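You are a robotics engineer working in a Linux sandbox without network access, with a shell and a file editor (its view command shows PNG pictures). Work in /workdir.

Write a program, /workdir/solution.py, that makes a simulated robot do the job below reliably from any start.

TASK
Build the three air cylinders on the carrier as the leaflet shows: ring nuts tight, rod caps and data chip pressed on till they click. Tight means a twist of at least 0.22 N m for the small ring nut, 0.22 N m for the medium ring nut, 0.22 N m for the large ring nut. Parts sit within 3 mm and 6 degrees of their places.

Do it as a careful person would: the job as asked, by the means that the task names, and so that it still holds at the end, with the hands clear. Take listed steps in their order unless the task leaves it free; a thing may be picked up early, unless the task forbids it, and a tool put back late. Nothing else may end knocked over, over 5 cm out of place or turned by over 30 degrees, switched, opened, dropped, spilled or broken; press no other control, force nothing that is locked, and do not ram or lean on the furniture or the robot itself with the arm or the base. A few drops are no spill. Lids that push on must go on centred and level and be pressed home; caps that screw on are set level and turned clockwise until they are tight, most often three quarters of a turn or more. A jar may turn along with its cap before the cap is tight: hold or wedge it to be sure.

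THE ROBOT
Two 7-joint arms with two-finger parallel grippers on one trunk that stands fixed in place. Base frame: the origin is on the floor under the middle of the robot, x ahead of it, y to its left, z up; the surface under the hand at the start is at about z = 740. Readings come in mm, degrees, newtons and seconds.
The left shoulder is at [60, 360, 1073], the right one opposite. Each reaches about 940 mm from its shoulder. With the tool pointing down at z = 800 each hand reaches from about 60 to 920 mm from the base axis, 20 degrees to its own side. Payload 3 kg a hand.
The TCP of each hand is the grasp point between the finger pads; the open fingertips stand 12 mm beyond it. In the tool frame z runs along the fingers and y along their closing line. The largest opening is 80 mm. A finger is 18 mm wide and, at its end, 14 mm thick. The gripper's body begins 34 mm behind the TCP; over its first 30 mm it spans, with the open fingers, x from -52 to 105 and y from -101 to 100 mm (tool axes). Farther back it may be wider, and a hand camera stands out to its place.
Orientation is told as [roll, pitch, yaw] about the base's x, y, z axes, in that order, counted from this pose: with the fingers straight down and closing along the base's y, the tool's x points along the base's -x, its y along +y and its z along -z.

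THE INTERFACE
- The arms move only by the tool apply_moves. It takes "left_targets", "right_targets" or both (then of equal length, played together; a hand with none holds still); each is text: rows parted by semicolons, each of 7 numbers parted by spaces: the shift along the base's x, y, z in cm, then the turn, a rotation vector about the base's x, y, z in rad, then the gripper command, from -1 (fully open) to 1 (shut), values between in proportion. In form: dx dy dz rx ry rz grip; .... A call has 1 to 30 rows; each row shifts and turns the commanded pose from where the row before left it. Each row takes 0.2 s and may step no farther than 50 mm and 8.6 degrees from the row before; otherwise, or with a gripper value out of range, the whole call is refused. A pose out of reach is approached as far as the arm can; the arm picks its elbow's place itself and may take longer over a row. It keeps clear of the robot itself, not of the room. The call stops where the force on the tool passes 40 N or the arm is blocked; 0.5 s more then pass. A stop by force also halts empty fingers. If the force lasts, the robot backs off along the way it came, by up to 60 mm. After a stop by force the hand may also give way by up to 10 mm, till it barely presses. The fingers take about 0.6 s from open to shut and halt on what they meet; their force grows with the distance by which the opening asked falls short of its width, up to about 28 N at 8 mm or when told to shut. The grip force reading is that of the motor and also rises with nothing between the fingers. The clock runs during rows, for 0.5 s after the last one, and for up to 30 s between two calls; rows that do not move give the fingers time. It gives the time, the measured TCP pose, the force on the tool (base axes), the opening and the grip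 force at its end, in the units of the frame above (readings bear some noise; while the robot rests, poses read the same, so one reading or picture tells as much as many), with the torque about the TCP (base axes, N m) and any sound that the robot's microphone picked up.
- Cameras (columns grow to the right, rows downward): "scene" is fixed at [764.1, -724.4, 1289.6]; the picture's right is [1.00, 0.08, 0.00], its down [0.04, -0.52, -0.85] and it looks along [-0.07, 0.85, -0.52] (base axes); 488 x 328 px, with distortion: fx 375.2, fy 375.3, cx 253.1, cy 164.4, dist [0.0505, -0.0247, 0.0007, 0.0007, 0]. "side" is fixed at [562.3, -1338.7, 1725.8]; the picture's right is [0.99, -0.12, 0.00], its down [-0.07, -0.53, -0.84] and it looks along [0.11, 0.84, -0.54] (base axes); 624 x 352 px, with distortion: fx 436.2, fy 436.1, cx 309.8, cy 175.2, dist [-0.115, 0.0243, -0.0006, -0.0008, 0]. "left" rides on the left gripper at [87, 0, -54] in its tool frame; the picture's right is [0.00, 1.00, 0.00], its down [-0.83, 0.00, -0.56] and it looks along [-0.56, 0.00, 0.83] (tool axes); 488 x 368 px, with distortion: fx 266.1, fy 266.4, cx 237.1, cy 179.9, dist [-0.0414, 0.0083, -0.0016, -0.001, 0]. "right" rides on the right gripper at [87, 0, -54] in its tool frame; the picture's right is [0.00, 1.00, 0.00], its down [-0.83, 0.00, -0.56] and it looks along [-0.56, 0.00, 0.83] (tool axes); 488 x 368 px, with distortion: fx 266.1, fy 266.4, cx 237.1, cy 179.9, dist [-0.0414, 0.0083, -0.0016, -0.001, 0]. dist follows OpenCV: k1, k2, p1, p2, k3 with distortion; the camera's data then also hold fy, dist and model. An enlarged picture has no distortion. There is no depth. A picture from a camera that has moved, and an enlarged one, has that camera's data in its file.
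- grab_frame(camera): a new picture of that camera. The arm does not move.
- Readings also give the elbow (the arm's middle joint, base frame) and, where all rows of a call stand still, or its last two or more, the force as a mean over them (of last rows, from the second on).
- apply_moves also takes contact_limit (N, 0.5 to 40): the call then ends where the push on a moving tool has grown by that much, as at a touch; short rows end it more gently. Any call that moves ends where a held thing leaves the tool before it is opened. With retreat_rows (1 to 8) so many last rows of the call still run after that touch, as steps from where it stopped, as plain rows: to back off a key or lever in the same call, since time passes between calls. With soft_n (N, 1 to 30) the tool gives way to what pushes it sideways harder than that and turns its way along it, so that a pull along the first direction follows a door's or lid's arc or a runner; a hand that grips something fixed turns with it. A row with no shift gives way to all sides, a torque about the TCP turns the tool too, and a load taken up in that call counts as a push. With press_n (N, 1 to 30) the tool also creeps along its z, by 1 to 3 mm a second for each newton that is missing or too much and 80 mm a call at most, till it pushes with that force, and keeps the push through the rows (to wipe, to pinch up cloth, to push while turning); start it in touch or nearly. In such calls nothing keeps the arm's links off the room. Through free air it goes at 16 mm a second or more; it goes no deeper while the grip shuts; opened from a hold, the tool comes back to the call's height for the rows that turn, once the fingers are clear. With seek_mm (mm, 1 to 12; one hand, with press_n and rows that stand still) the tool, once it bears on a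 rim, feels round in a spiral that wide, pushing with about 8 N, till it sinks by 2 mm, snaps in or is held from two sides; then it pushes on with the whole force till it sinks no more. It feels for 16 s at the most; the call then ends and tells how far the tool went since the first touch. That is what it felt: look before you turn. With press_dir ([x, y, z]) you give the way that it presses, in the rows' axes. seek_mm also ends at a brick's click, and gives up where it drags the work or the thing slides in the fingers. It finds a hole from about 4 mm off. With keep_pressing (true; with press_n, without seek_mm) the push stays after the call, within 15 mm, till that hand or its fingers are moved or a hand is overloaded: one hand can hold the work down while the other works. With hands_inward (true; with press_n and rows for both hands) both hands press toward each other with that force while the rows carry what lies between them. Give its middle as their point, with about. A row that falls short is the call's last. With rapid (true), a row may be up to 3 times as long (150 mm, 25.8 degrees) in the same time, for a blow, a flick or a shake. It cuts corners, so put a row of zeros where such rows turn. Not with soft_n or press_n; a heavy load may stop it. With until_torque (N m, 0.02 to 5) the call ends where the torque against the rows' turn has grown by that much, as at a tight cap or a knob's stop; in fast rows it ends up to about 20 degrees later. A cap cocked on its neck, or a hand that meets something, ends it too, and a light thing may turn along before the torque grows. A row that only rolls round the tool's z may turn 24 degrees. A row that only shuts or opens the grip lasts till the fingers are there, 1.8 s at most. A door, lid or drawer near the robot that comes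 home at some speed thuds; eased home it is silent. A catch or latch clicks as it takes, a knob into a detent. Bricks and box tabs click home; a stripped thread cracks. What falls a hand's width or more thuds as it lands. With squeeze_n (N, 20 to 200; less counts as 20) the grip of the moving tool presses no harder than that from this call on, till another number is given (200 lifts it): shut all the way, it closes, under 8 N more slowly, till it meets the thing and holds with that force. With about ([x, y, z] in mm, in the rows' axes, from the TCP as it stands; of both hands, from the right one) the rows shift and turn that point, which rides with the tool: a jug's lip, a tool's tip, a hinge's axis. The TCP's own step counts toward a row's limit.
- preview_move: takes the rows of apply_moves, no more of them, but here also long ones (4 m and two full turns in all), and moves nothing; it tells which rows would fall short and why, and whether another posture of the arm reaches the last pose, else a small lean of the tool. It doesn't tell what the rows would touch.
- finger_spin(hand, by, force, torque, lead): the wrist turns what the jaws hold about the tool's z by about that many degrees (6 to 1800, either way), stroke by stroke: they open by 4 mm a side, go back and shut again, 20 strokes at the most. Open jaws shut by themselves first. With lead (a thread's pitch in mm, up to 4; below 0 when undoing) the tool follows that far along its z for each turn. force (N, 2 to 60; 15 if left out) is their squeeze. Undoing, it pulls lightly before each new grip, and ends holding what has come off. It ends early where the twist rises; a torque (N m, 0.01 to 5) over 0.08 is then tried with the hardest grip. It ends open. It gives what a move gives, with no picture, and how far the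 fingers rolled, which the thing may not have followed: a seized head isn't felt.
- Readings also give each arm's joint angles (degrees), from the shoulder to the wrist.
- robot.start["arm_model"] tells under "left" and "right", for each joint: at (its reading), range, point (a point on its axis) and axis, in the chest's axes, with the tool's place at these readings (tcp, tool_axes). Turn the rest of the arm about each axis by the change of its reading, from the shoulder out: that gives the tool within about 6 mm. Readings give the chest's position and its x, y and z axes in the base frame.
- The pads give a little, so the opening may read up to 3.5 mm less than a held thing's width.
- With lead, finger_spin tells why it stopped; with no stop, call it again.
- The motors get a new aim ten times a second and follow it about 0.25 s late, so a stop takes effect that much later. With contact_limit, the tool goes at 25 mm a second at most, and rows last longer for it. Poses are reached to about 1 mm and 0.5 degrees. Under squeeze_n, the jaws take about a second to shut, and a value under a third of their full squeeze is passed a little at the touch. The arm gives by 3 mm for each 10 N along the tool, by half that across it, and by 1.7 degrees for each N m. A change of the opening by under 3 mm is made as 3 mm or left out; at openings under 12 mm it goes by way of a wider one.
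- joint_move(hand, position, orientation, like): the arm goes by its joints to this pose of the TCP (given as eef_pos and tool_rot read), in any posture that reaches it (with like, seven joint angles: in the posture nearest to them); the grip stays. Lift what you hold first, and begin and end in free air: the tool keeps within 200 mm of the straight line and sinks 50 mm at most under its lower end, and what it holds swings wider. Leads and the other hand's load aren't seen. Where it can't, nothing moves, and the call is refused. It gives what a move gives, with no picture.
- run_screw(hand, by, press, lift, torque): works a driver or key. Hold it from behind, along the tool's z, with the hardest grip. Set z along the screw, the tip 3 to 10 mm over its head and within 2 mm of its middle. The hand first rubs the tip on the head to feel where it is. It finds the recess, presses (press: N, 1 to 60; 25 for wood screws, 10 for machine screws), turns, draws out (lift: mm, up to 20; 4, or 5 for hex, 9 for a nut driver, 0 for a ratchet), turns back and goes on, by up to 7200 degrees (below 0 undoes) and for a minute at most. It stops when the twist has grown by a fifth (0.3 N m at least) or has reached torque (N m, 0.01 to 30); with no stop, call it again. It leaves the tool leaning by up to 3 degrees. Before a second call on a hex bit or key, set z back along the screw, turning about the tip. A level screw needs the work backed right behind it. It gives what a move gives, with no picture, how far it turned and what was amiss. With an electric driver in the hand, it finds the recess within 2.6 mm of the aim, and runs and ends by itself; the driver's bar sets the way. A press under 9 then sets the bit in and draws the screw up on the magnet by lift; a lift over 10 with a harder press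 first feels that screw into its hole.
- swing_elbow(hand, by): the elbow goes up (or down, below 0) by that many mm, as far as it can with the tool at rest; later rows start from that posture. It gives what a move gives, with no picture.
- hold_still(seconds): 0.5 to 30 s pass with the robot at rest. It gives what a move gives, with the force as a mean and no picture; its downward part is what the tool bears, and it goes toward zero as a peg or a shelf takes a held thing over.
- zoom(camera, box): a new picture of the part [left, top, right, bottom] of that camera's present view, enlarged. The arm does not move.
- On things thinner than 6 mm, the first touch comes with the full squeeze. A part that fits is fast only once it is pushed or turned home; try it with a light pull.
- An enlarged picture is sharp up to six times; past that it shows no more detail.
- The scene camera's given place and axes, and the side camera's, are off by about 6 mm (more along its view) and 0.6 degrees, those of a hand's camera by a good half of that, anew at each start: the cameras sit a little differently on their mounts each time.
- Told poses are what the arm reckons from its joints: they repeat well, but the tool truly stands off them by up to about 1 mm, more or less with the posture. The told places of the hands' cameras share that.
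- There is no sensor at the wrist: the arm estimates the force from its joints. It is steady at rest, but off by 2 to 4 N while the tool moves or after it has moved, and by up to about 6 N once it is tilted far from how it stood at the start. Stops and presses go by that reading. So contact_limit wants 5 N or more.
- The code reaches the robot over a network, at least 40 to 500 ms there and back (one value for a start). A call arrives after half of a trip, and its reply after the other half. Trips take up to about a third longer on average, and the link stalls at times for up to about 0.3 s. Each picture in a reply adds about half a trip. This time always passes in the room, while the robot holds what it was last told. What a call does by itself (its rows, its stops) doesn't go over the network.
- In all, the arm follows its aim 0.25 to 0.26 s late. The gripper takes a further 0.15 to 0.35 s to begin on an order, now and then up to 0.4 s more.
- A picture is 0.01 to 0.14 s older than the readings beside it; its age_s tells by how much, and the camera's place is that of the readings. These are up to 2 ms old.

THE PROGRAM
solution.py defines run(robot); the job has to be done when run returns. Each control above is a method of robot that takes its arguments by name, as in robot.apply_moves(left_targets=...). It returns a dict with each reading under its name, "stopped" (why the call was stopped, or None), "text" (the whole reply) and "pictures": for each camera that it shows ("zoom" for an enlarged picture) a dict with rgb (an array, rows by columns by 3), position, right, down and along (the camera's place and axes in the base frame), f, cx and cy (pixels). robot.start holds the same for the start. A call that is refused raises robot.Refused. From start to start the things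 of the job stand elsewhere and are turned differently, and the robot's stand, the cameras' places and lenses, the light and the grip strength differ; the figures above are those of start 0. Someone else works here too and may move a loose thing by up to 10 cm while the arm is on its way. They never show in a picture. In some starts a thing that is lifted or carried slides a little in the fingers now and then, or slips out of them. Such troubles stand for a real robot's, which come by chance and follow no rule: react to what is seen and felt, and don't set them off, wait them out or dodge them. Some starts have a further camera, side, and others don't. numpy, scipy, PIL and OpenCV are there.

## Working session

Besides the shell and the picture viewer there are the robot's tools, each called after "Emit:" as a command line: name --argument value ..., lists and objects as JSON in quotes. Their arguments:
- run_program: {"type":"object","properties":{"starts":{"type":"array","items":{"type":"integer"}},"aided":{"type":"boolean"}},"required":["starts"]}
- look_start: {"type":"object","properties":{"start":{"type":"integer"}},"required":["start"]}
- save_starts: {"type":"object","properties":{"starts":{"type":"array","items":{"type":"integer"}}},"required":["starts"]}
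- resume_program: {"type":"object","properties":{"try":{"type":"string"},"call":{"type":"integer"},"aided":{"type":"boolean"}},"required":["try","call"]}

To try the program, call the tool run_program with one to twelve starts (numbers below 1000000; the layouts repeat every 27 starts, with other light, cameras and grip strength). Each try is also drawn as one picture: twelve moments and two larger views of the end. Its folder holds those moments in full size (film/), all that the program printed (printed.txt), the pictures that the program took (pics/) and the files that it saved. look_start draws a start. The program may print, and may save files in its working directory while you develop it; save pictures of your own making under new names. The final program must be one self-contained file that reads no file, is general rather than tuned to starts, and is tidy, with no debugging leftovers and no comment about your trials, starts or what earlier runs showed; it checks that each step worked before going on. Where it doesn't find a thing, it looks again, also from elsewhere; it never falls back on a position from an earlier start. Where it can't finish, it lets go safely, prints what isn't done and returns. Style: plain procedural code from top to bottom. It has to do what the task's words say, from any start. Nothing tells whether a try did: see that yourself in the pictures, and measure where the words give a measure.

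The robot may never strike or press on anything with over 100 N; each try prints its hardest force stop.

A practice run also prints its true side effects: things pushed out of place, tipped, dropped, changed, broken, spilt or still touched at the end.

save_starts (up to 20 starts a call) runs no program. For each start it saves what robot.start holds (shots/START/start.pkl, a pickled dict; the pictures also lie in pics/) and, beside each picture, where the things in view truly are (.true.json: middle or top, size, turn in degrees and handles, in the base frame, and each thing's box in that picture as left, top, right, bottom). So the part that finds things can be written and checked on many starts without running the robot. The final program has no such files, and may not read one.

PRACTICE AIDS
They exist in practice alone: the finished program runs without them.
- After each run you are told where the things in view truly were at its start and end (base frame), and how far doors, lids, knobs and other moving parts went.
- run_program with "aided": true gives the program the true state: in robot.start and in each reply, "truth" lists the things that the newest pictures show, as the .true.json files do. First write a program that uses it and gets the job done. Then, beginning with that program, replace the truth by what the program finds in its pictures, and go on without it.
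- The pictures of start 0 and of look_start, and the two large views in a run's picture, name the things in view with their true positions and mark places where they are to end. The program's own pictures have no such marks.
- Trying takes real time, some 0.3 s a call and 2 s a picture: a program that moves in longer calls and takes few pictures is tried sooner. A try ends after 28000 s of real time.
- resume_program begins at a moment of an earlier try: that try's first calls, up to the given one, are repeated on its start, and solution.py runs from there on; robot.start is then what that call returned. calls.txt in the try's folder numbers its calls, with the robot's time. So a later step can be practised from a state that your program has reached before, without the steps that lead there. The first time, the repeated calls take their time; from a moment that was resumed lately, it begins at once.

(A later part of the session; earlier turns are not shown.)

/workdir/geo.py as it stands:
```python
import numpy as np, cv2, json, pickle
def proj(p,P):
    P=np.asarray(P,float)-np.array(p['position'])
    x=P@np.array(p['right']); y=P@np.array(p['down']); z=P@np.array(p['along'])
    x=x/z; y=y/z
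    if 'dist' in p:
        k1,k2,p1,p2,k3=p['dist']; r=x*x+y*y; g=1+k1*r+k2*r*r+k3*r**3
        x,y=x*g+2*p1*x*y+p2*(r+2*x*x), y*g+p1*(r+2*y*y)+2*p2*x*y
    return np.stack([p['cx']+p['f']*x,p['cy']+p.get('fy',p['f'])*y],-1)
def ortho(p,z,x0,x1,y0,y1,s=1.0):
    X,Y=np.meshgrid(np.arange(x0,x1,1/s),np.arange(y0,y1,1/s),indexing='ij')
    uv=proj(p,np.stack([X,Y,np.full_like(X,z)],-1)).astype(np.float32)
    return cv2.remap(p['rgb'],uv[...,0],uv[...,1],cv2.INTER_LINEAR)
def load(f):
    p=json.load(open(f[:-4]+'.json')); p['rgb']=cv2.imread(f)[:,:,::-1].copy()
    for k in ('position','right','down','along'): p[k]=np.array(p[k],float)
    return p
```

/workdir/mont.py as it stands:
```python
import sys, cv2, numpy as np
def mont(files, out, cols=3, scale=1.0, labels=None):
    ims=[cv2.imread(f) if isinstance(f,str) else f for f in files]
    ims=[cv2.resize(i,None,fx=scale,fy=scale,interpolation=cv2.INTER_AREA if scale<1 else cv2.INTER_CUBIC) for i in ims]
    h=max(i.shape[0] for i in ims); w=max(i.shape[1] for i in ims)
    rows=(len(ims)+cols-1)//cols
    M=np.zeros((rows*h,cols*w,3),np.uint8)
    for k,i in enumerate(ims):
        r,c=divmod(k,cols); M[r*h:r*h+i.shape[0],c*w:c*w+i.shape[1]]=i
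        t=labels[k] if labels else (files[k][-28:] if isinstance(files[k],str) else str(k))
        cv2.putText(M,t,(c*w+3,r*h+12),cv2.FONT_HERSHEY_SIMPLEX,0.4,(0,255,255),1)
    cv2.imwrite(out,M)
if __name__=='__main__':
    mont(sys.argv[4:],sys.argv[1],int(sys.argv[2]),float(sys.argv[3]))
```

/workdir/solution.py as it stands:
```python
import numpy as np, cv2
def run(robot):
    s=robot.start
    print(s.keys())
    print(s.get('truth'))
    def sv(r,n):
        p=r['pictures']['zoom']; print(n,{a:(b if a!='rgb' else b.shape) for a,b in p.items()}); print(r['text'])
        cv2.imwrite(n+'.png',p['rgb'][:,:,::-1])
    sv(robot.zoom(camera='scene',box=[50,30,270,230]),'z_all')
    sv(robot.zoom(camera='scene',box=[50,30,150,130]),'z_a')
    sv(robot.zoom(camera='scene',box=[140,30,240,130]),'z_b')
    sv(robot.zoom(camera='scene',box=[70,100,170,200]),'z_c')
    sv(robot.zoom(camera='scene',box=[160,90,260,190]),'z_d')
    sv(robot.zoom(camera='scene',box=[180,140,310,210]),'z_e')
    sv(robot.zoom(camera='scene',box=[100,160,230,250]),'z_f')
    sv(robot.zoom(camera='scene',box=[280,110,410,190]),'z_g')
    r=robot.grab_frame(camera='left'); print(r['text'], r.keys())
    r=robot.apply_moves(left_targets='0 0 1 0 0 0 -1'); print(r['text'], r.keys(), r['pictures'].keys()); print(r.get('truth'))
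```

View /workdir/tmp/m.png

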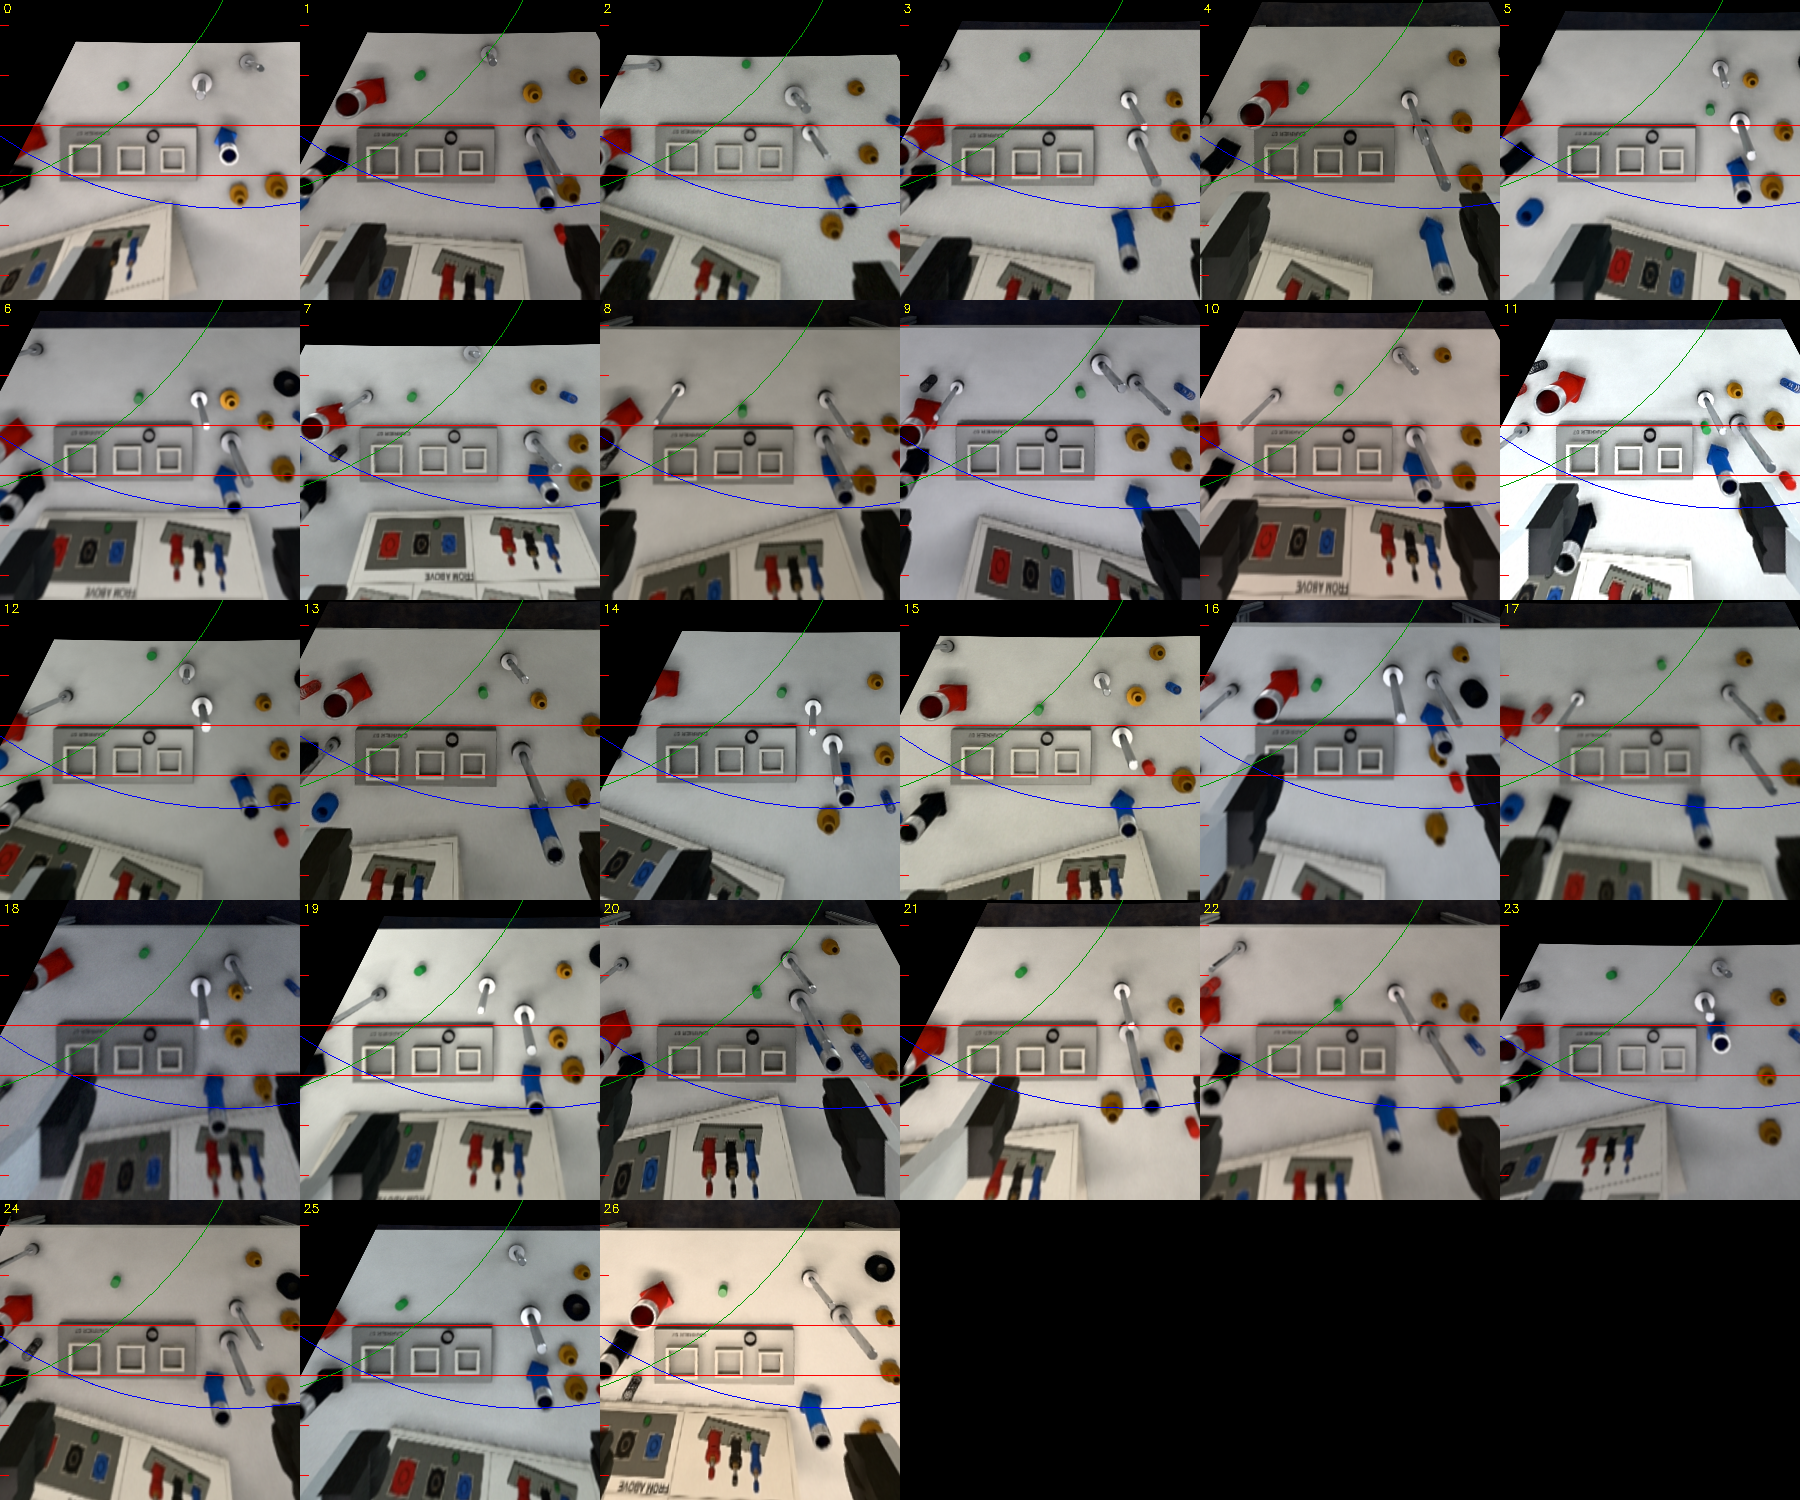

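```bash
cd /workdir; cat > xlib.py <<'E'
import numpy as np, cv2, pickle, time
from scipy.spatial.transform import Rotation as Rot
R0=np.diag([-1.,1,-1])
G={}
def orient(yaw=0,tilt=0,heading=0):
    h=np.radians(heading)
    return (Rot.from_rotvec(np.radians(tilt)*np.array([np.sin(h),-np.cos(h),0]))*Rot.from_euler('z',yaw,degrees=True)).as_matrix()@R0
def init(robot):
    G['robot']=robot; G['r']=robot.start; G['grip']={'left':-1,'right':-1}; G['log']=[]
def pose(h):
    r=G['r']; return np.array(r[h+'_eef_pos'],float), Rot.from_euler('xyz',r[h+'_tool_rot'],degrees=True).as_matrix()@R0
def brief(h):
    r=G['r']; return ' '.join(f"{k}={r[h+'_'+k]}" for k in ('eef_pos','tool_rot','wrist_force','moment','grip_width','finger_force','joint angles'))+f" t={r['time_s']} stop={r['stopped']} "+' | '.join(l for l in r['text'].split('\n') if not l.startswith(('left','right','chest','time_s')))
def rows(h,rs,**kw):
    txt='; '.join(' '.join(f'{v:.5f}' for v in r) for r in rs)
    G['r']=G['robot'].apply_moves(**{h+'_targets':txt},**kw); return G['r']
def gripv(w): return 1-w/40
def move(h,p=None,R=None,w=None,step=40,astep=8,still=0,**kw):
    p0,Ra=pose(h)
    p=p0 if p is None else np.array(p,float); R=Ra if R is None else R
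    if w is not None: G['grip'][h]=gripv(w)
    rv=Rot.from_matrix(R@Ra.T).as_rotvec(); d=p-p0
    n=max(1,int(np.ceil(max(np.linalg.norm(d)/step,np.degrees(np.linalg.norm(rv))/astep))))
    rs=[[*(d/n/10),*(rv/n),G['grip'][h]]]*n+[[0]*6+[G['grip'][h]]]*still
    for i in range(0,len(rs),30):
        r=rows(h,rs[i:i+30],**kw)
        if r['stopped']: break
    return r
def snap(cam,box=None,tag=''):
    rb=G['robot']
    r=rb.grab_frame(camera=cam) if box is None else rb.zoom(camera=cam,box=[int(v) for v in box])
    p=dict(list(r['pictures'].values())[0]); p['tag']=tag; p['cam']=cam; p['box']=box
    p['reading']={k:v for k,v in G['r'].items() if k not in('pictures','text')}
    G['log'].append(p); return p
def dump():
    pickle.dump(G['log'],open('log.pkl','wb'))
def proj(p,P):
    P=np.asarray(P,float)-np.array(p['position'])
    x=P@np.array(p['right']); y=P@np.array(p['down']); z=P@np.array(p['along'])
    x=x/z; y=y/z
    if 'dist' in p:
        k1,k2,p1,p2,k3=p['dist']; r=x*x+y*y; g=1+k1*r+k2*r*r+k3*r**3
        x,y=x*g+2*p1*x*y+p2*(r+2*x*x), y*g+p1*(r+2*y*y)+2*p2*x*y
    return np.stack([p['cx']+p['f']*x,p['cy']+p.get('fy',p['f'])*y],-1)
def handcam(h):
    p,R=pose(h)
    return dict(position=p+R@np.array([87,0,-54.]),right=R@[0,1,0],down=R@[-.828,0,-.561],along=R@[-.561,0,.828],f=266.1,cx=237.1,cy=179.9)
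def zoomat(cam,P,half,tag=''):
    c=handcam(cam) if cam in('left','right') else G['robot'].start['pictures'][cam]
    u,v=proj(c,P); s=half*c['f']/((np.array(P)-c['position'])@c['along'])
    H,W=G['robot'].start['pictures'][cam]['rgb'].shape[:2] if G['robot'].start['pictures'].get(cam) else (368,488)
    return snap(cam,[max(0,u-s*W/H),max(0,v-s),min(W,u+s*W/H),min(H,v+s)],tag)
E
cat > x1.py <<'E'
def run(robot):
    init(robot)
    t0=time.time()
    for i in range(3):
        rows('left',[[0,0,1,0,0,0,-1]]); print('up10',brief('left'))
    for i in range(2):
        rows('left',[[0,0,0,0,0,0,-1]]); print('zero',brief('left'))
    for d in (0.03,0.03,0.03,-0.03,-0.03):
        rows('left',[[d,0,0,0,0,0,-1]]); print('x',d,brief('left'))
    print('real',time.time()-t0)
    move('left',[720,157,900],orient(0)); print(brief('left'))
    rows('left',[[0,0,0,0,0,0,-1]]); print('zero',brief('left'))
    move('left',[720,157,900],orient(0)); print(brief('left'))
    snap('left',tag='c0')
    for y in (62,157,240): zoomat('left',[770,y,755],45,'c0z')
    for w in (80,40,15,0):
        move('left',w=w,still=4); print(brief('left'))
        snap('left',[122,184,366,368],f'fing{w}')
    move('left',w=60,still=3)
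    for yaw in (-60,60,-120):
        move('left',[760,157,920],orient(yaw)); print(brief('left'))
        snap('left',tag=f'c{yaw}')
        zoomat('left',[770,157,755],60,'cz')
    move('left',[600,157,1000],orient(0)); print(brief('left'))
    p,_=pose('left')
    zoomat('scene',p+[0,0,60],130,'hand'); zoomat('side',p+[0,0,60],130,'hand')
    move('right',[600,-200,1010],orient(90,56,90)); print(brief('right'))
    snap('right',tag='hand_side'); zoomat('right',p+[-30,0,50],110,'hand_side')
    move('left',R=orient(90)); print(brief('left'))
    snap('right',tag='hand_front'); zoomat('right',p+[0,0,50],110,'hand_front'); zoomat('right',p+[0,0,10],50,'hand_front')
    print('real',time.time()-t0)
    dump()
E
cat xlib.py x1.py > solution.py
```

```text
(no output)
```

Emit:
run_program --starts '[0]'

```text
start 0: the program ran to its end; ended at 56 s after 45 calls; force stops 0; side effects: none; picture: runs/004_start0/film.png
truly, at the start (base frame, mm): small barrel middle [730.0, 349.0, 771.0], turned -114.0 degrees; small piston middle [665.0, -43.0, 788.0], turned -95.0 degrees; small spring middle [735.0, 577.0, 757.0], turned -88.0 degrees; small guide bush middle [759.0, 526.0, 751.0], turned -73.0 degrees; medium barrel middle [810.0, -78.0, 771.0], turned -101.0 degrees; medium piston middle [574.0, 393.0, 788.0], turned -87.0 degrees; medium spring middle [611.0, -137.0, 757.0], turned -117.0 degrees; medium guide bush middle [844.0, 375.0, 751.0], turned -64.0 degrees; large barrel middle [730.0, -55.0, 771.0], turned -71.0 degrees; large piston middle [615.0, 301.0, 788.0], turned -109.0 degrees; large spring middle [574.0, -81.0, 757.0], turned -110.0 degrees; large guide bush middle [828.0, 451.0, 751.0], turned -91.0 degrees; small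 ring nut middle [796.0, -169.0, 748.0], turned -102.0 degrees; small rod cap middle [683.0, -194.0, 748.0], turned -94.0 degrees; medium ring nut middle [659.0, 550.0, 748.0], turned -84.0 degrees; medium rod cap middle [790.0, -250.0, 748.0], turned -113.0 degrees
truly, at the end (base frame, mm): small barrel middle [730.0, 349.0, 771.0], turned -114.0 degrees; small piston middle [665.0, -43.0, 788.0], turned -95.0 degrees; small spring middle [735.0, 577.0, 757.0], turned -88.0 degrees; small guide bush middle [759.0, 526.0, 751.0], turned -73.0 degrees; medium barrel middle [810.0, -78.0, 771.0], turned -101.0 degrees; medium piston middle [574.0, 393.0, 788.0], turned -87.0 degrees; medium spring middle [611.0, -137.0, 757.0], turned -117.0 degrees; medium guide bush middle [844.0, 375.0, 751.0], turned -64.0 degrees; large barrel middle [730.0, -55.0, 771.0], turned -71.0 degrees; large piston middle [615.0, 301.0, 788.0], turned -109.0 degrees; large spring middle [574.0, -81.0, 757.0], turned -110.0 degrees; large guide bush middle [828.0, 451.0, 751.0], turned -91.0 degrees; small ring nut middle [796.0, -169.0, 748.0], turned -102.0 degrees; small rod cap middle [683.0, -194.0, 748.0], turned -94.0 degrees; medium ring nut middle [659.0, 550.0, 748.0], turned -84.0 degrees; medium rod cap middle [790.0, -250.0, 748.0], turned -113.0 degrees
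, 93.1, -2.4, 51.4, 18.5] t=13.4 stop=None 
eef_pos=[720.6, 156.7, 900.9] tool_rot=[0.0, 0.0, 0.0] wrist_force=[0.9, 0.5, -0.7] moment=[-0.08, 0.03, -0.07] grip_width=80.0 finger_force=0.0 joint angles=[14.4, 35.7, 3.2, 92.8, -2.4, 51.6, 18.5] t=14.5 stop=None 
eef_pos=[720.5, 156.7, 900.7] tool_rot=[0.0, 0.0, 0.0] wrist_force=[0.9, 0.5, -0.6] moment=[-0.06, 0.03, -0.08] grip_width=80.0 finger_force=0.1 joint angles=[14.4, 35.7, 3.2, 92.8, -2.4, 51.6, 18.5] t=18.2 stop=None 
eef_pos=[720.5, 156.7, 900.7] tool_rot=[0.0, 0.0, 0.0] wrist_force=[0.9, 0.6, -0.7] moment=[-0.07, 0.03, -0.07] grip_width=40.2 finger_force=0.0 joint angles=[14.4, 35.7, 3.2, 92.8, -2.4, 51.6, 18.5] t=20.9 stop=None 
eef_pos=[720.5, 156.7, 900.7] tool_rot=[0.0, 0.0, 0.0] wrist_force=[0.8, 0.6, -0.7] moment=[-0.06, 0.03, -0.07] grip_width=14.8 finger_force=0.0 joint angles=[14.4, 35.7, 3.2, 92.8, -2.4, 51.6, 18.5] t=23.6 stop=None 
eef_pos=[720.5, 156.7, 900.7] tool_rot=[0.0, 0.0, 0.0] wrist_force=[0.9, 0.6, -0.7] moment=[-0.07, 0.04, -0.08] grip_width=0.0 finger_force=21.9 joint angles=[14.4, 35.7, 3.2, 92.8, -2.4, 51.6, 18.5] t=26.5 stop=None 
eef_pos=[760.2, 157.5, 919.7] tool_rot=[-0.1, 0.0, -59.9] wrist_force=[-2.6, -1.1, -1.7] moment=[0.05, -0.21, -0.08] grip_width=59.7 finger_force=0.1 joint angles=[6.2, 42.1, 13.3, 80.0, -10.3, 59.2, -38.5] t=31.6 stop=None 
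eef_pos=[759.8, 157.0, 919.8] tool_rot=[0.0, 0.1, 60.2] wrist_force=[-0.4, -1.1, -0.4] moment=[0.05, -0.04, -0.03] grip_width=59.7 finger_force=0.1 joint angles=[21.8, 41.4, -7.5, 80.2, 5.9, 58.8, 73.3] t=36.3 stop=None 
eef_pos=[760.0, 155.7, 919.9] tool_rot=[0.0, 0.1, 132.2] wrist_force=[1.7, -1.4, -1.7] moment=[0.03, 0.19, 0.12] grip_width=59.7 finger_force=0.1 joint angles=[61.4, 79.9, -85.6, 75.4, 79.2, 88.4, 118.8] t=40.3 stop=None 
eef_pos=[599.6, 159.2, 999.3] tool_rot=[0.2, -0.4, -0.2] wrist_force=[0.9, -0.8, -2.1] moment=[-0.04, -0.04, -0.08] grip_width=59.7 finger_force=0.1 joint angles=[93.2, 64.7, -94.0, 112.9, 65.1, 83.3, -19.5] t=45.5 stop=None 
eef_pos=[598.6, -199.8, 1010.7] tool_rot=[-0.7, -56.3, 90.6] wrist_force=[1.0, 0.9, -3.7] moment=[0.34, 0.08, -0.29] grip_width=80.0 finger_force=0.0 joint angles=[22.4, 9.8, -21.2, 123.7, 67.9, 68.8, -128.6] t=49.9 stop=None 
eef_pos=[600.4, 158.9, 999.5] tool_rot=[0.1, 0.1, 90.2] wrist_force=[0.4, 0.0, -1.5] moment=[-0.12, -0.01, -0.11] grip_width=59.7 finger_force=0.0 joint angles=[91.6, 73.1, -97.8, 111.8, 71.5, 90.9, 68.6] t=54.1 stop=None 
real 56.4092230796814
```

```bash
cd /workdir; ls runs; cat runs/*start0/printed.txt
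```

```text
003_start7
004_start0
up10 eef_pos=[625.0, 311.9, 1051.7] tool_rot=[0.0, 0.0, 0.0] wrist_force=[0.8, -0.8, -3.3] moment=[0.03, -0.05, 0.0] grip_width=80.0 finger_force=0.0 joint angles=[5.6, 4.3, -0.7, 116.1, 0.0, 59.6, 4.8] t=0.9 stop=None 
up10 eef_pos=[625.0, 312.1, 1061.2] tool_rot=[0.0, 0.0, 0.0] wrist_force=[1.0, -1.8, -3.2] moment=[0.13, 0.1, 0.02] grip_width=80.0 finger_force=0.1 joint angles=[5.6, 3.8, -0.7, 115.3, 0.0, 60.9, 4.8] t=1.9 stop=None 
up10 eef_pos=[624.6, 312.0, 1071.8] tool_rot=[0.0, 0.0, 0.0] wrist_force=[0.6, -2.3, -2.9] moment=[0.12, 0.09, 0.0] grip_width=80.0 finger_force=0.1 joint angles=[5.5, 3.2, -0.7, 114.4, 0.0, 62.3, 4.9] t=3.0 stop=None 
zero eef_pos=[624.6, 311.9, 1071.5] tool_rot=[0.0, 0.0, 0.0] wrist_force=[0.6, -2.4, -2.8] moment=[0.11, 0.11, 0.0] grip_width=80.0 finger_force=0.1 joint angles=[5.5, 3.3, -0.7, 114.4, 0.0, 62.3, 4.8] t=4.0 stop=None 
zero eef_pos=[624.6, 312.0, 1071.6] tool_rot=[0.0, 0.0, 0.0] wrist_force=[0.6, -2.3, -2.8] moment=[0.11, 0.11, 0.0] grip_width=80.0 finger_force=0.0 joint angles=[5.5, 3.3, -0.7, 114.4, 0.0, 62.3, 4.8] t=5.0 stop=None 
x 0.03 eef_pos=[624.6, 311.9, 1071.5] tool_rot=[0.0, 0.0, 0.0] wrist_force=[0.6, -2.3, -2.8] moment=[0.1, 0.12, 0.0] grip_width=80.0 finger_force=0.0 joint angles=[5.5, 3.3, -0.7, 114.4, 0.0, 62.3, 4.8] t=6.1 stop=None 
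x 0.03 eef_pos=[625.8, 312.2, 1071.4] tool_rot=[0.0, 0.0, 0.0] wrist_force=[-0.3, -2.2, -1.8] moment=[0.03, 0.03, 0.02] grip_width=80.0 finger_force=0.0 joint angles=[5.5, 3.4, -0.7, 114.2, 0.0, 62.4, 4.8] t=7.2 stop=None 
x 0.03 eef_pos=[625.8, 312.2, 1071.6] tool_rot=[0.0, 0.0, 0.0] wrist_force=[-0.3, -2.2, -1.8] moment=[0.02, 0.02, 0.02] grip_width=80.0 finger_force=0.1 joint angles=[5.5, 3.4, -0.7, 114.2, 0.0, 62.4, 4.8] t=8.2 stop=None 
x -0.03 eef_pos=[625.8, 312.2, 1071.5] tool_rot=[0.0, 0.0, 0.0] wrist_force=[-0.3, -2.2, -1.8] moment=[0.03, 0.03, 0.02] grip_width=80.0 finger_force=0.0 joint angles=[5.5, 3.4, -0.7, 114.2, 0.0, 62.4, 4.8] t=9.2 stop=None 
x -0.03 eef_pos=[625.8, 312.2, 1071.5] tool_rot=[0.0, 0.0, 0.0] wrist_force=[-0.3, -2.2, -1.8] moment=[0.03, 0.02, 0.02] grip_width=80.0 finger_force=0.1 joint angles=[5.5, 3.4, -0.7, 114.2, 0.0, 62.4, 4.8] t=10.2 stop=None 
real 7.333396911621094
eef_pos=[720.0, 155.7, 899.9] tool_rot=[0.1, 0.1, 0.0] wrist_force=[-1.1, -0.1, -0.4] moment=[-0.15, -0.02, 0.07] grip_width=80.0 finger_force=0.1 joint angles=[14.5, 35.7, 3.2, 92.8, -2.4, 51.6, 18.6] t=12.4 stop=None 
zero eef_pos=[719.7, 156.5, 899.6] tool_rot=[0.0, 0.0, 0.0] wrist_force=[0.0, 0.1, -0.4] moment=[-0.1, -0.02, 0.08] grip_width=80.0 finger_force=0.1 joint angles=[14.5, 35.6, 3.2, 93.1, -2.4, 51.4, 18.5] t=13.4 stop=None 
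eef_pos=[720.6, 156.7, 900.9] tool_rot=[0.0, 0.0, 0.0] wrist_force=[0.9, 0.5, -0.7] moment=[-0.08, 0.03, -0.07] grip_width=80.0 finger_force=0.0 joint angles=[14.4, 35.7, 3.2, 92.8, -2.4, 51.6, 18.5] t=14.5 stop=None 
eef_pos=[720.5, 156.7, 900.7] tool_rot=[0.0, 0.0, 0.0] wrist_force=[0.9, 0.5, -0.6] moment=[-0.06, 0.03, -0.08] grip_width=80.0 finger_force=0.1 joint angles=[14.4, 35.7, 3.2, 92.8, -2.4, 51.6, 18.5] t=18.2 stop=None 
eef_pos=[720.5, 156.7, 900.7] tool_rot=[0.0, 0.0, 0.0] wrist_force=[0.9, 0.6, -0.7] moment=[-0.07, 0.03, -0.07] grip_width=40.2 finger_force=0.0 joint angles=[14.4, 35.7, 3.2, 92.8, -2.4, 51.6, 18.5] t=20.9 stop=None 
eef_pos=[720.5, 156.7, 900.7] tool_rot=[0.0, 0.0, 0.0] wrist_force=[0.8, 0.6, -0.7] moment=[-0.06, 0.03, -0.07] grip_width=14.8 finger_force=0.0 joint angles=[14.4, 35.7, 3.2, 92.8, -2.4, 51.6, 18.5] t=23.6 stop=None 
eef_pos=[720.5, 156.7, 900.7] tool_rot=[0.0, 0.0, 0.0] wrist_force=[0.9, 0.6, -0.7] moment=[-0.07, 0.04, -0.08] grip_width=0.0 finger_force=21.9 joint angles=[14.4, 35.7, 3.2, 92.8, -2.4, 51.6, 18.5] t=26.5 stop=None 
eef_pos=[760.2, 157.5, 919.7] tool_rot=[-0.1, 0.0, -59.9] wrist_force=[-2.6, -1.1, -1.7] moment=[0.05, -0.21, -0.08] grip_width=59.7 finger_force=0.1 joint angles=[6.2, 42.1, 13.3, 80.0, -10.3, 59.2, -38.5] t=31.6 stop=None 
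eef_pos=[759.8, 157.0, 919.8] tool_rot=[0.0, 0.1, 60.2] wrist_force=[-0.4, -1.1, -0.4] moment=[0.05, -0.04, -0.03] grip_width=59.7 finger_force=0.1 joint angles=[21.8, 41.4, -7.5, 80.2, 5.9, 58.8, 73.3] t=36.3 stop=None 
eef_pos=[760.0, 155.7, 919.9] tool_rot=[0.0, 0.1, 132.2] wrist_force=[1.7, -1.4, -1.7] moment=[0.03, 0.19, 0.12] grip_width=59.7 finger_force=0.1 joint angles=[61.4, 79.9, -85.6, 75.4, 79.2, 88.4, 118.8] t=40.3 stop=None 
eef_pos=[599.6, 159.2, 999.3] tool_rot=[0.2, -0.4, -0.2] wrist_force=[0.9, -0.8, -2.1] moment=[-0.04, -0.04, -0.08] grip_width=59.7 finger_force=0.1 joint angles=[93.2, 64.7, -94.0, 112.9, 65.1, 83.3, -19.5] t=45.5 stop=None 
eef_pos=[598.6, -199.8, 1010.7] tool_rot=[-0.7, -56.3, 90.6] wrist_force=[1.0, 0.9, -3.7] moment=[0.34, 0.08, -0.29] grip_width=80.0 finger_force=0.0 joint angles=[22.4, 9.8, -21.2, 123.7, 67.9, 68.8, -128.6] t=49.9 stop=None 
eef_pos=[600.4, 158.9, 999.5] tool_rot=[0.1, 0.1, 90.2] wrist_force=[0.4, 0.0, -1.5] moment=[-0.12, -0.01, -0.11] grip_width=59.7 finger_force=0.0 joint angles=[91.6, 73.1, -97.8, 111.8, 71.5, 90.9, 68.6] t=54.1 stop=None 
real 56.4092230796814
```

```bash
cd /workdir; cat > showlog.py <<'E'
import sys,pickle
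from mont import mont
L=pickle.load(open(sys.argv[1]+'/log.pkl','rb'))
cols=int(sys.argv[2]); sc=float(sys.argv[3])
idx=[int(a) for a in sys.argv[4:]] or range(len(L))
mont([L[i]['rgb'][:,:,::-1].copy() for i in idx],'/workdir/tmp/m.png',cols,sc,[f"{i} {L[i]['tag']}" for i in idx])
E
python3 showlog.py runs/004_start0 4 1
```

```text
(no output)
```

View /workdir/tmp/m.png

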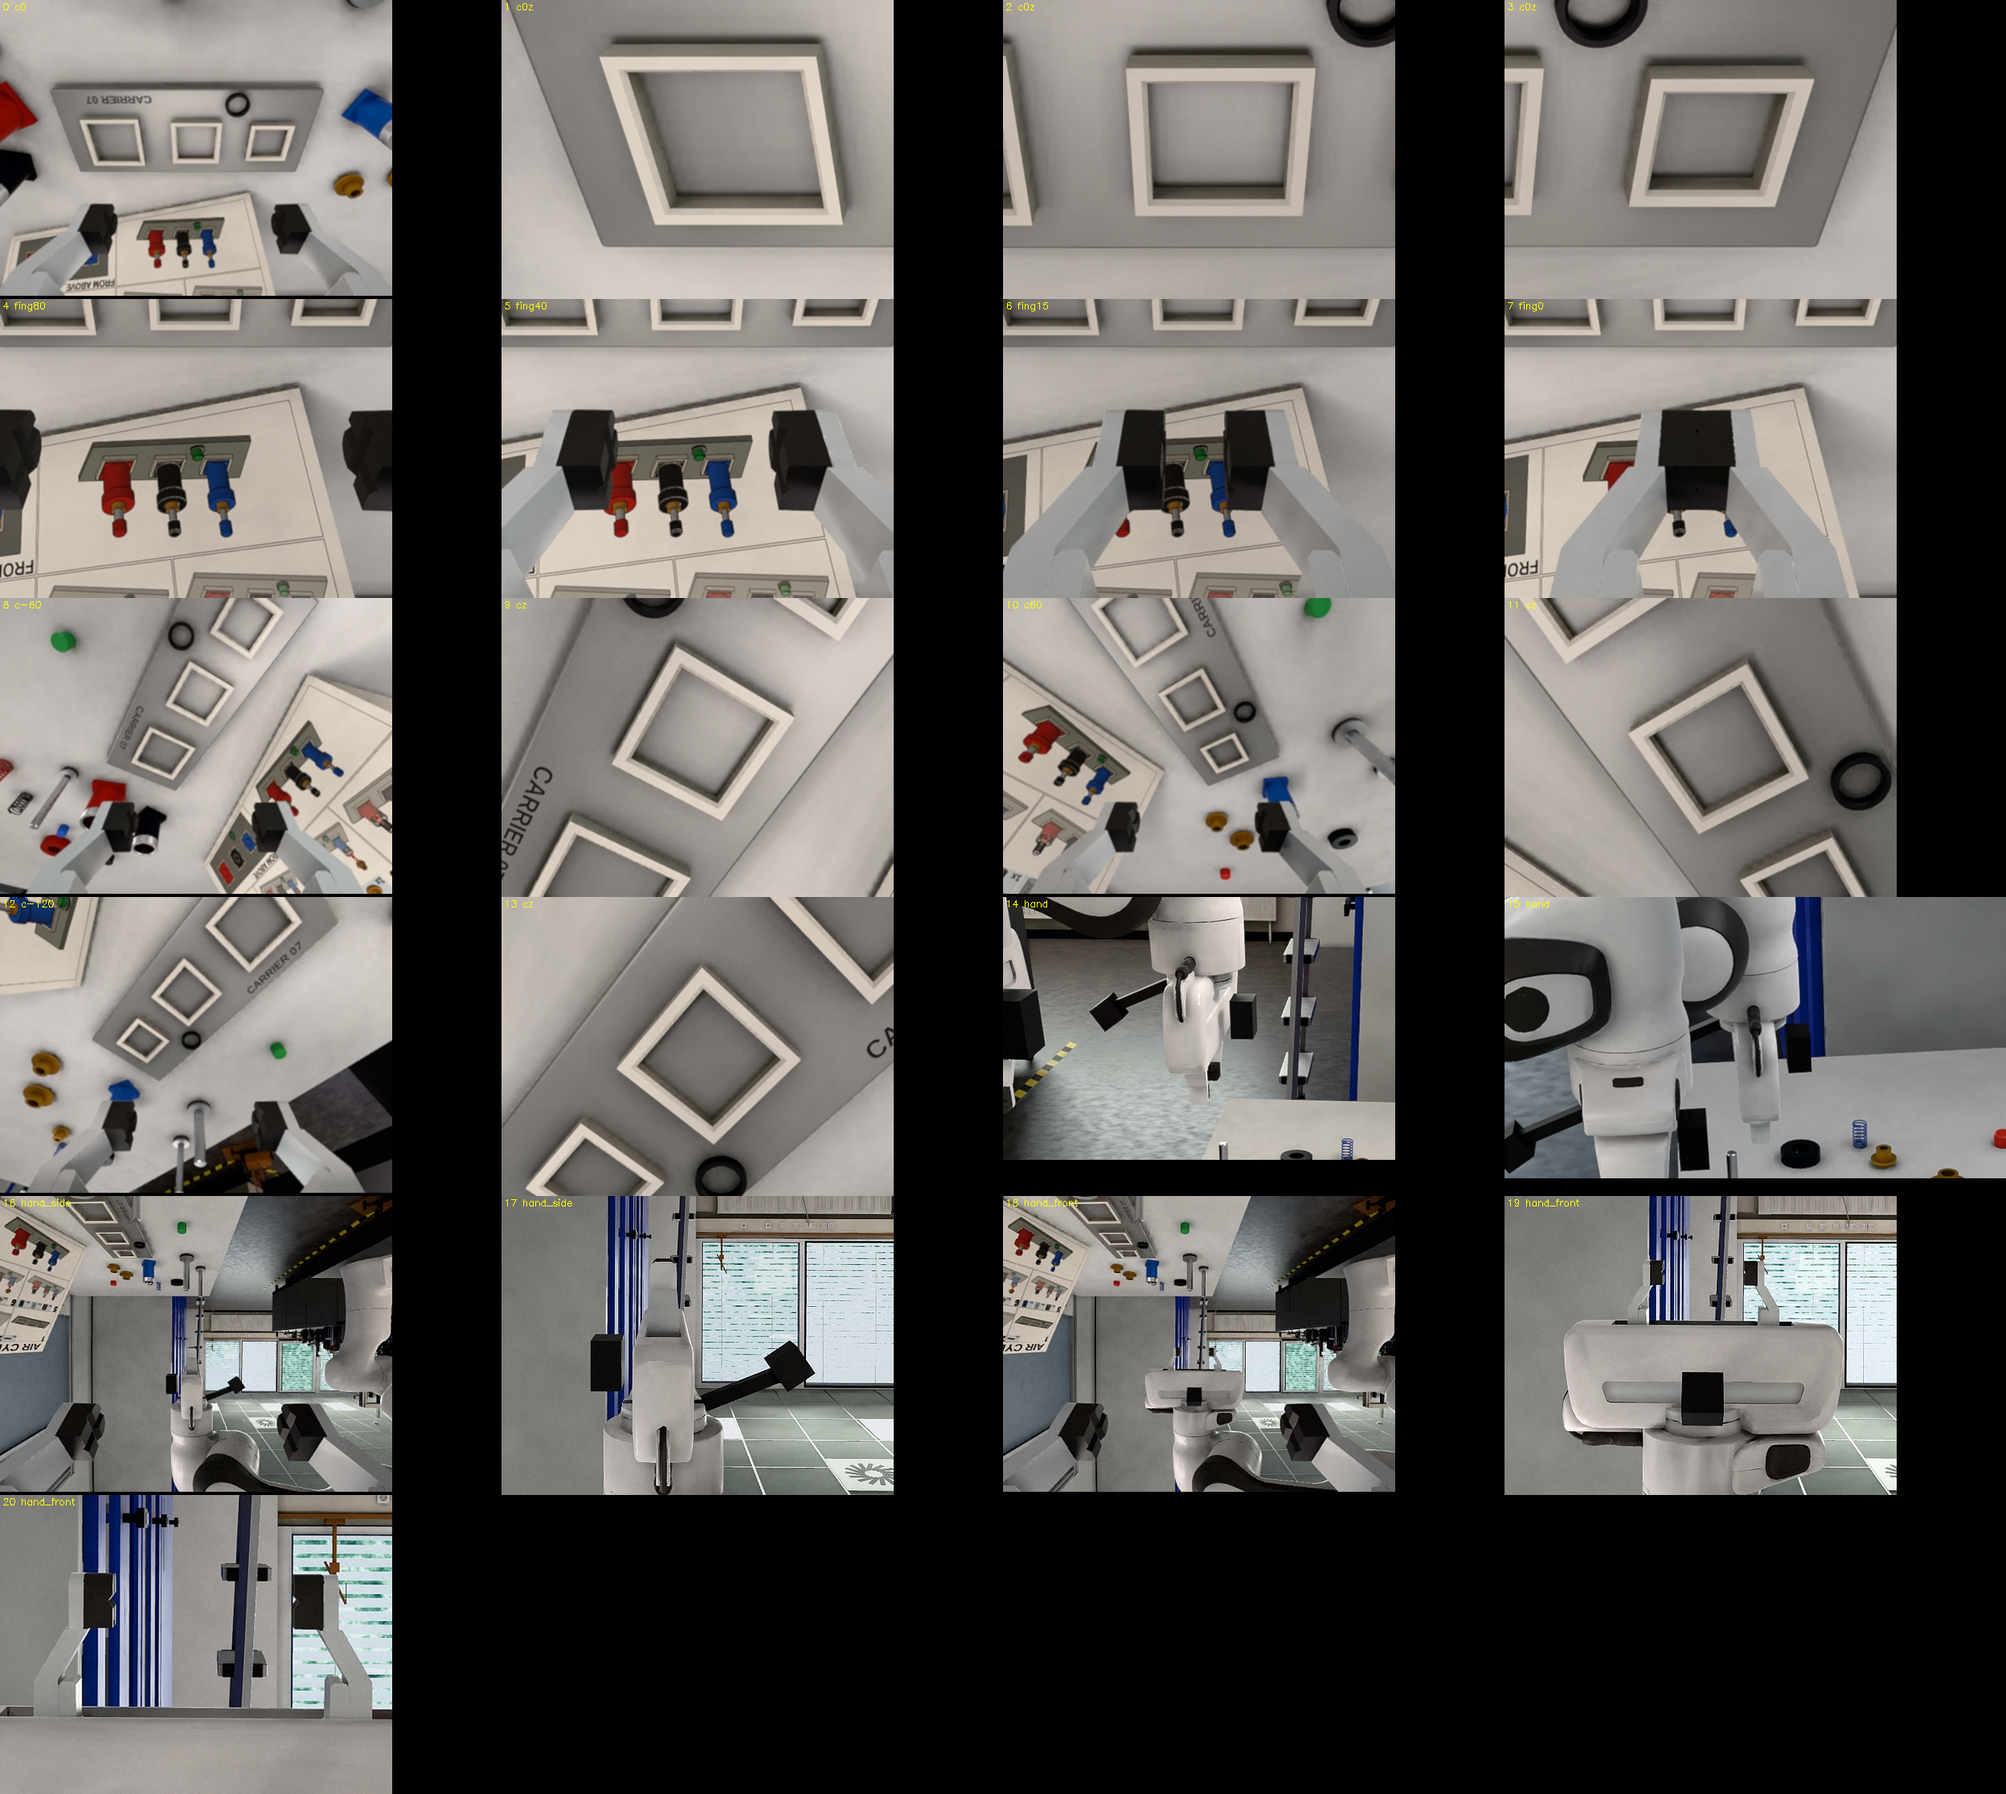

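```bash
cd /workdir; cat > tmp/a.py <<'E'
import pickle,sys; sys.path.insert(0,'/workdir')
from geo import *
from mont import mont
from scipy.spatial.transform import Rotation as Rot
L=pickle.load(open('runs/004_start0/log.pkl','rb'))
def rect(p,ax,a0,a1,z0,z1,s):
    r=p['reading']; P=np.array(r['left_eef_pos']); R=Rot.from_euler('xyz',r['left_tool_rot'],degrees=True).as_matrix()@np.diag([-1,1,-1])
    Z,A=np.meshgrid(np.arange(z0,z1,1/s),np.arange(a0,a1,1/s),indexing='ij')
    uv=proj(p,P+A[...,None]*R[:,ax]+Z[...,None]*R[:,2]).astype(np.float32)
    im=cv2.remap(p['rgb'],uv[...,0],uv[...,1],cv2.INTER_LINEAR)[:,:,::-1].copy()
    ov=im.copy()
    for a in range(a0,a1,10):
        cv2.line(ov,(int((a-a0)*s),0),(int((a-a0)*s),5000),(0,0,255) if a%50==0 else (0,255,255))
    for z in range(z0,z1,10):
        cv2.line(ov,(0,int((z-z0)*s)),(5000,int((z-z0)*s)),(0,0,255) if z%50==0 else (0,255,255))
    return cv2.addWeighted(im,.7,ov,.3,0)
mont([rect(L[17],0,-70,130,-140,20,3.5),rect(L[19],1,-120,120,-140,20,3),rect(L[20],1,-60,60,-50,20,6)],'tmp/m.png',2,1)
E
python3 tmp/a.py
```

```text
(no output)
```

View /workdir/tmp/m.png

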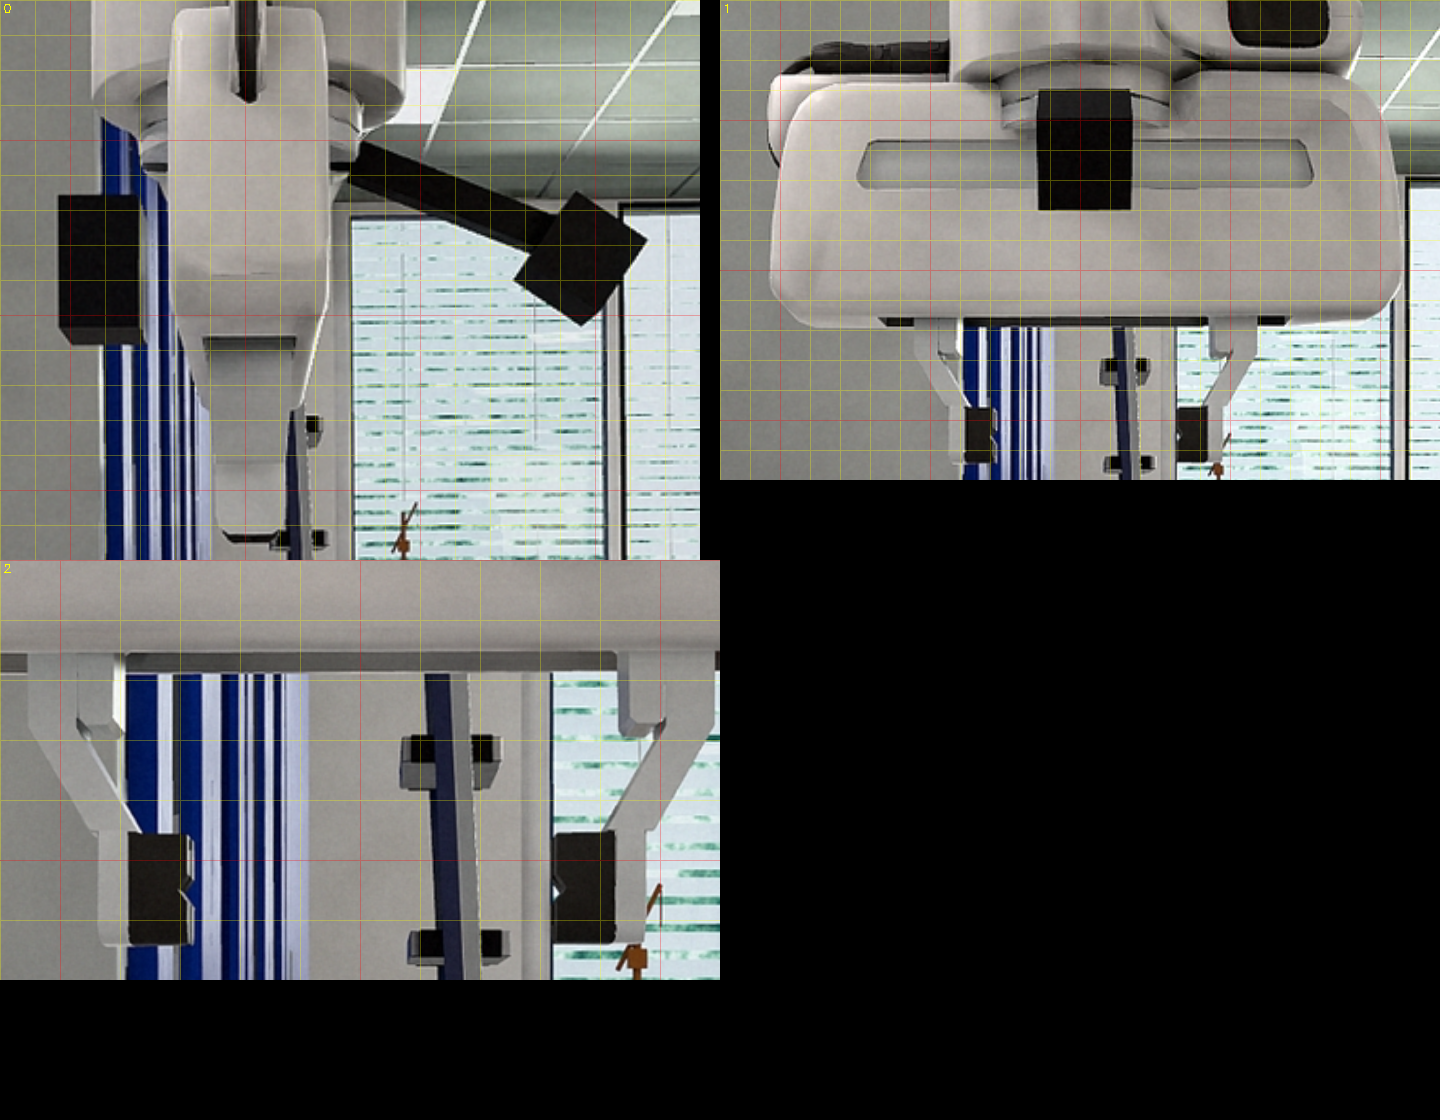

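```bash
cd /workdir; cat >> geo.py <<'E'
def back(p,u,v,z):
    x=(u-p['cx'])/p['f']; y=(v-p['cy'])/p.get('fy',p['f'])
    if 'dist' in p:
        x,y=cv2.undistortPoints(np.array([[[x,y]]],float),np.eye(3),np.array(p['dist'],float))[0,0]
    d=x*np.array(p['right'])+y*np.array(p['down'])+np.array(p['along'])
    return p['position']+d*(z-p['position'][2])/d[2]
E
python3 -c "
from geo import *
r=load('shots/0/pics/000_right.png'); l=load('shots/0/pics/000_left.png')
print(back(r,184,183,750),back(l,369,240,750),back(l,106,81,750))
"
cat > x2.py <<'E'
def run(robot):
    init(robot)
    T={t['name']:t for t in robot.start['truth']}
    P={n:np.array(t['centre']) for n,t in T.items()}
    H={n:t['size'][2] for n,t in T.items()}; W={n:t['size'][0] for n,t in T.items()}
    for n,p,w in (('large ring nut',[672,-256,748],57),('large rod cap',[893,560,748],24),('chip',[607,132,748],18)):
        P[n]=np.array(p,float); H[n]=17; W[n]=w+14
    def yawto(h,p,yaw):
        cur=np.degrees(np.arctan2(-pose(h)[1][1,0],-pose(h)[1][0,0]))
        if abs(yaw-cur)>100: move(h,(pose(h)[0]+p)/2,orient((yaw+cur)/2))
        move(h,p,orient(yaw),still=2,astep=8)
    for h,s in (('left',1),('right',-1)):
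        for yaw,z in ((0,880),(-70*s,880),(70*s,900)):
            c=np.array([770,157,755.]) if h=='left' else np.array([770,100,755.])
            p=np.array([735,157,z]) if h=='left' else np.array([690,90,z])
            yawto(h,p,yaw)
            snap(h,tag='carrier')
            for q in ([770,62,760],[770,157,760],[750,225,760]): zoomat(h,q,50,'carrier')
        names=[n for n in P if (P[n][1]>100)==(h=='left')]
        for yaw in (0,-75*s):
            for n in sorted(names,key=lambda n:P[n][1]):
                d=np.array([np.cos(np.radians(yaw)),np.sin(np.radians(yaw)),0])
                back=10 if yaw==0 else 70
                p=P[n]-d*back; p[2]=868 if H[n]<90 else 900
                p[0]=min(p[0],820)
                sh=np.array([60,360*s]); v=p[:2]-sh; p[:2]=sh+v*min(1,795/np.linalg.norm(v))
                yawto(h,p,yaw)
                zoomat(h,P[n],max(H[n]*.5+W[n]*.45,W[n]*.7,25),n)
        yawto(h,np.array([550,360*s,1000]),0)
    dump()
E
cat xlib.py x2.py > solution.py
```

```text
[ 675.78857062 -257.49392735  750.        ] [908.62726145 559.89960507 750.        ] [620.85118443 145.14307557 750.        ]
```

```bash
cd /workdir; sed -i 's/\[672,-256,748\]/[676,-257,748]/; s/\[893,560,748\]/[908,560,748]/; s/\[607,132,748\]/[621,145,748]/' x2.py; cat xlib.py x2.py > solution.py
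```

```text
(no output)
```

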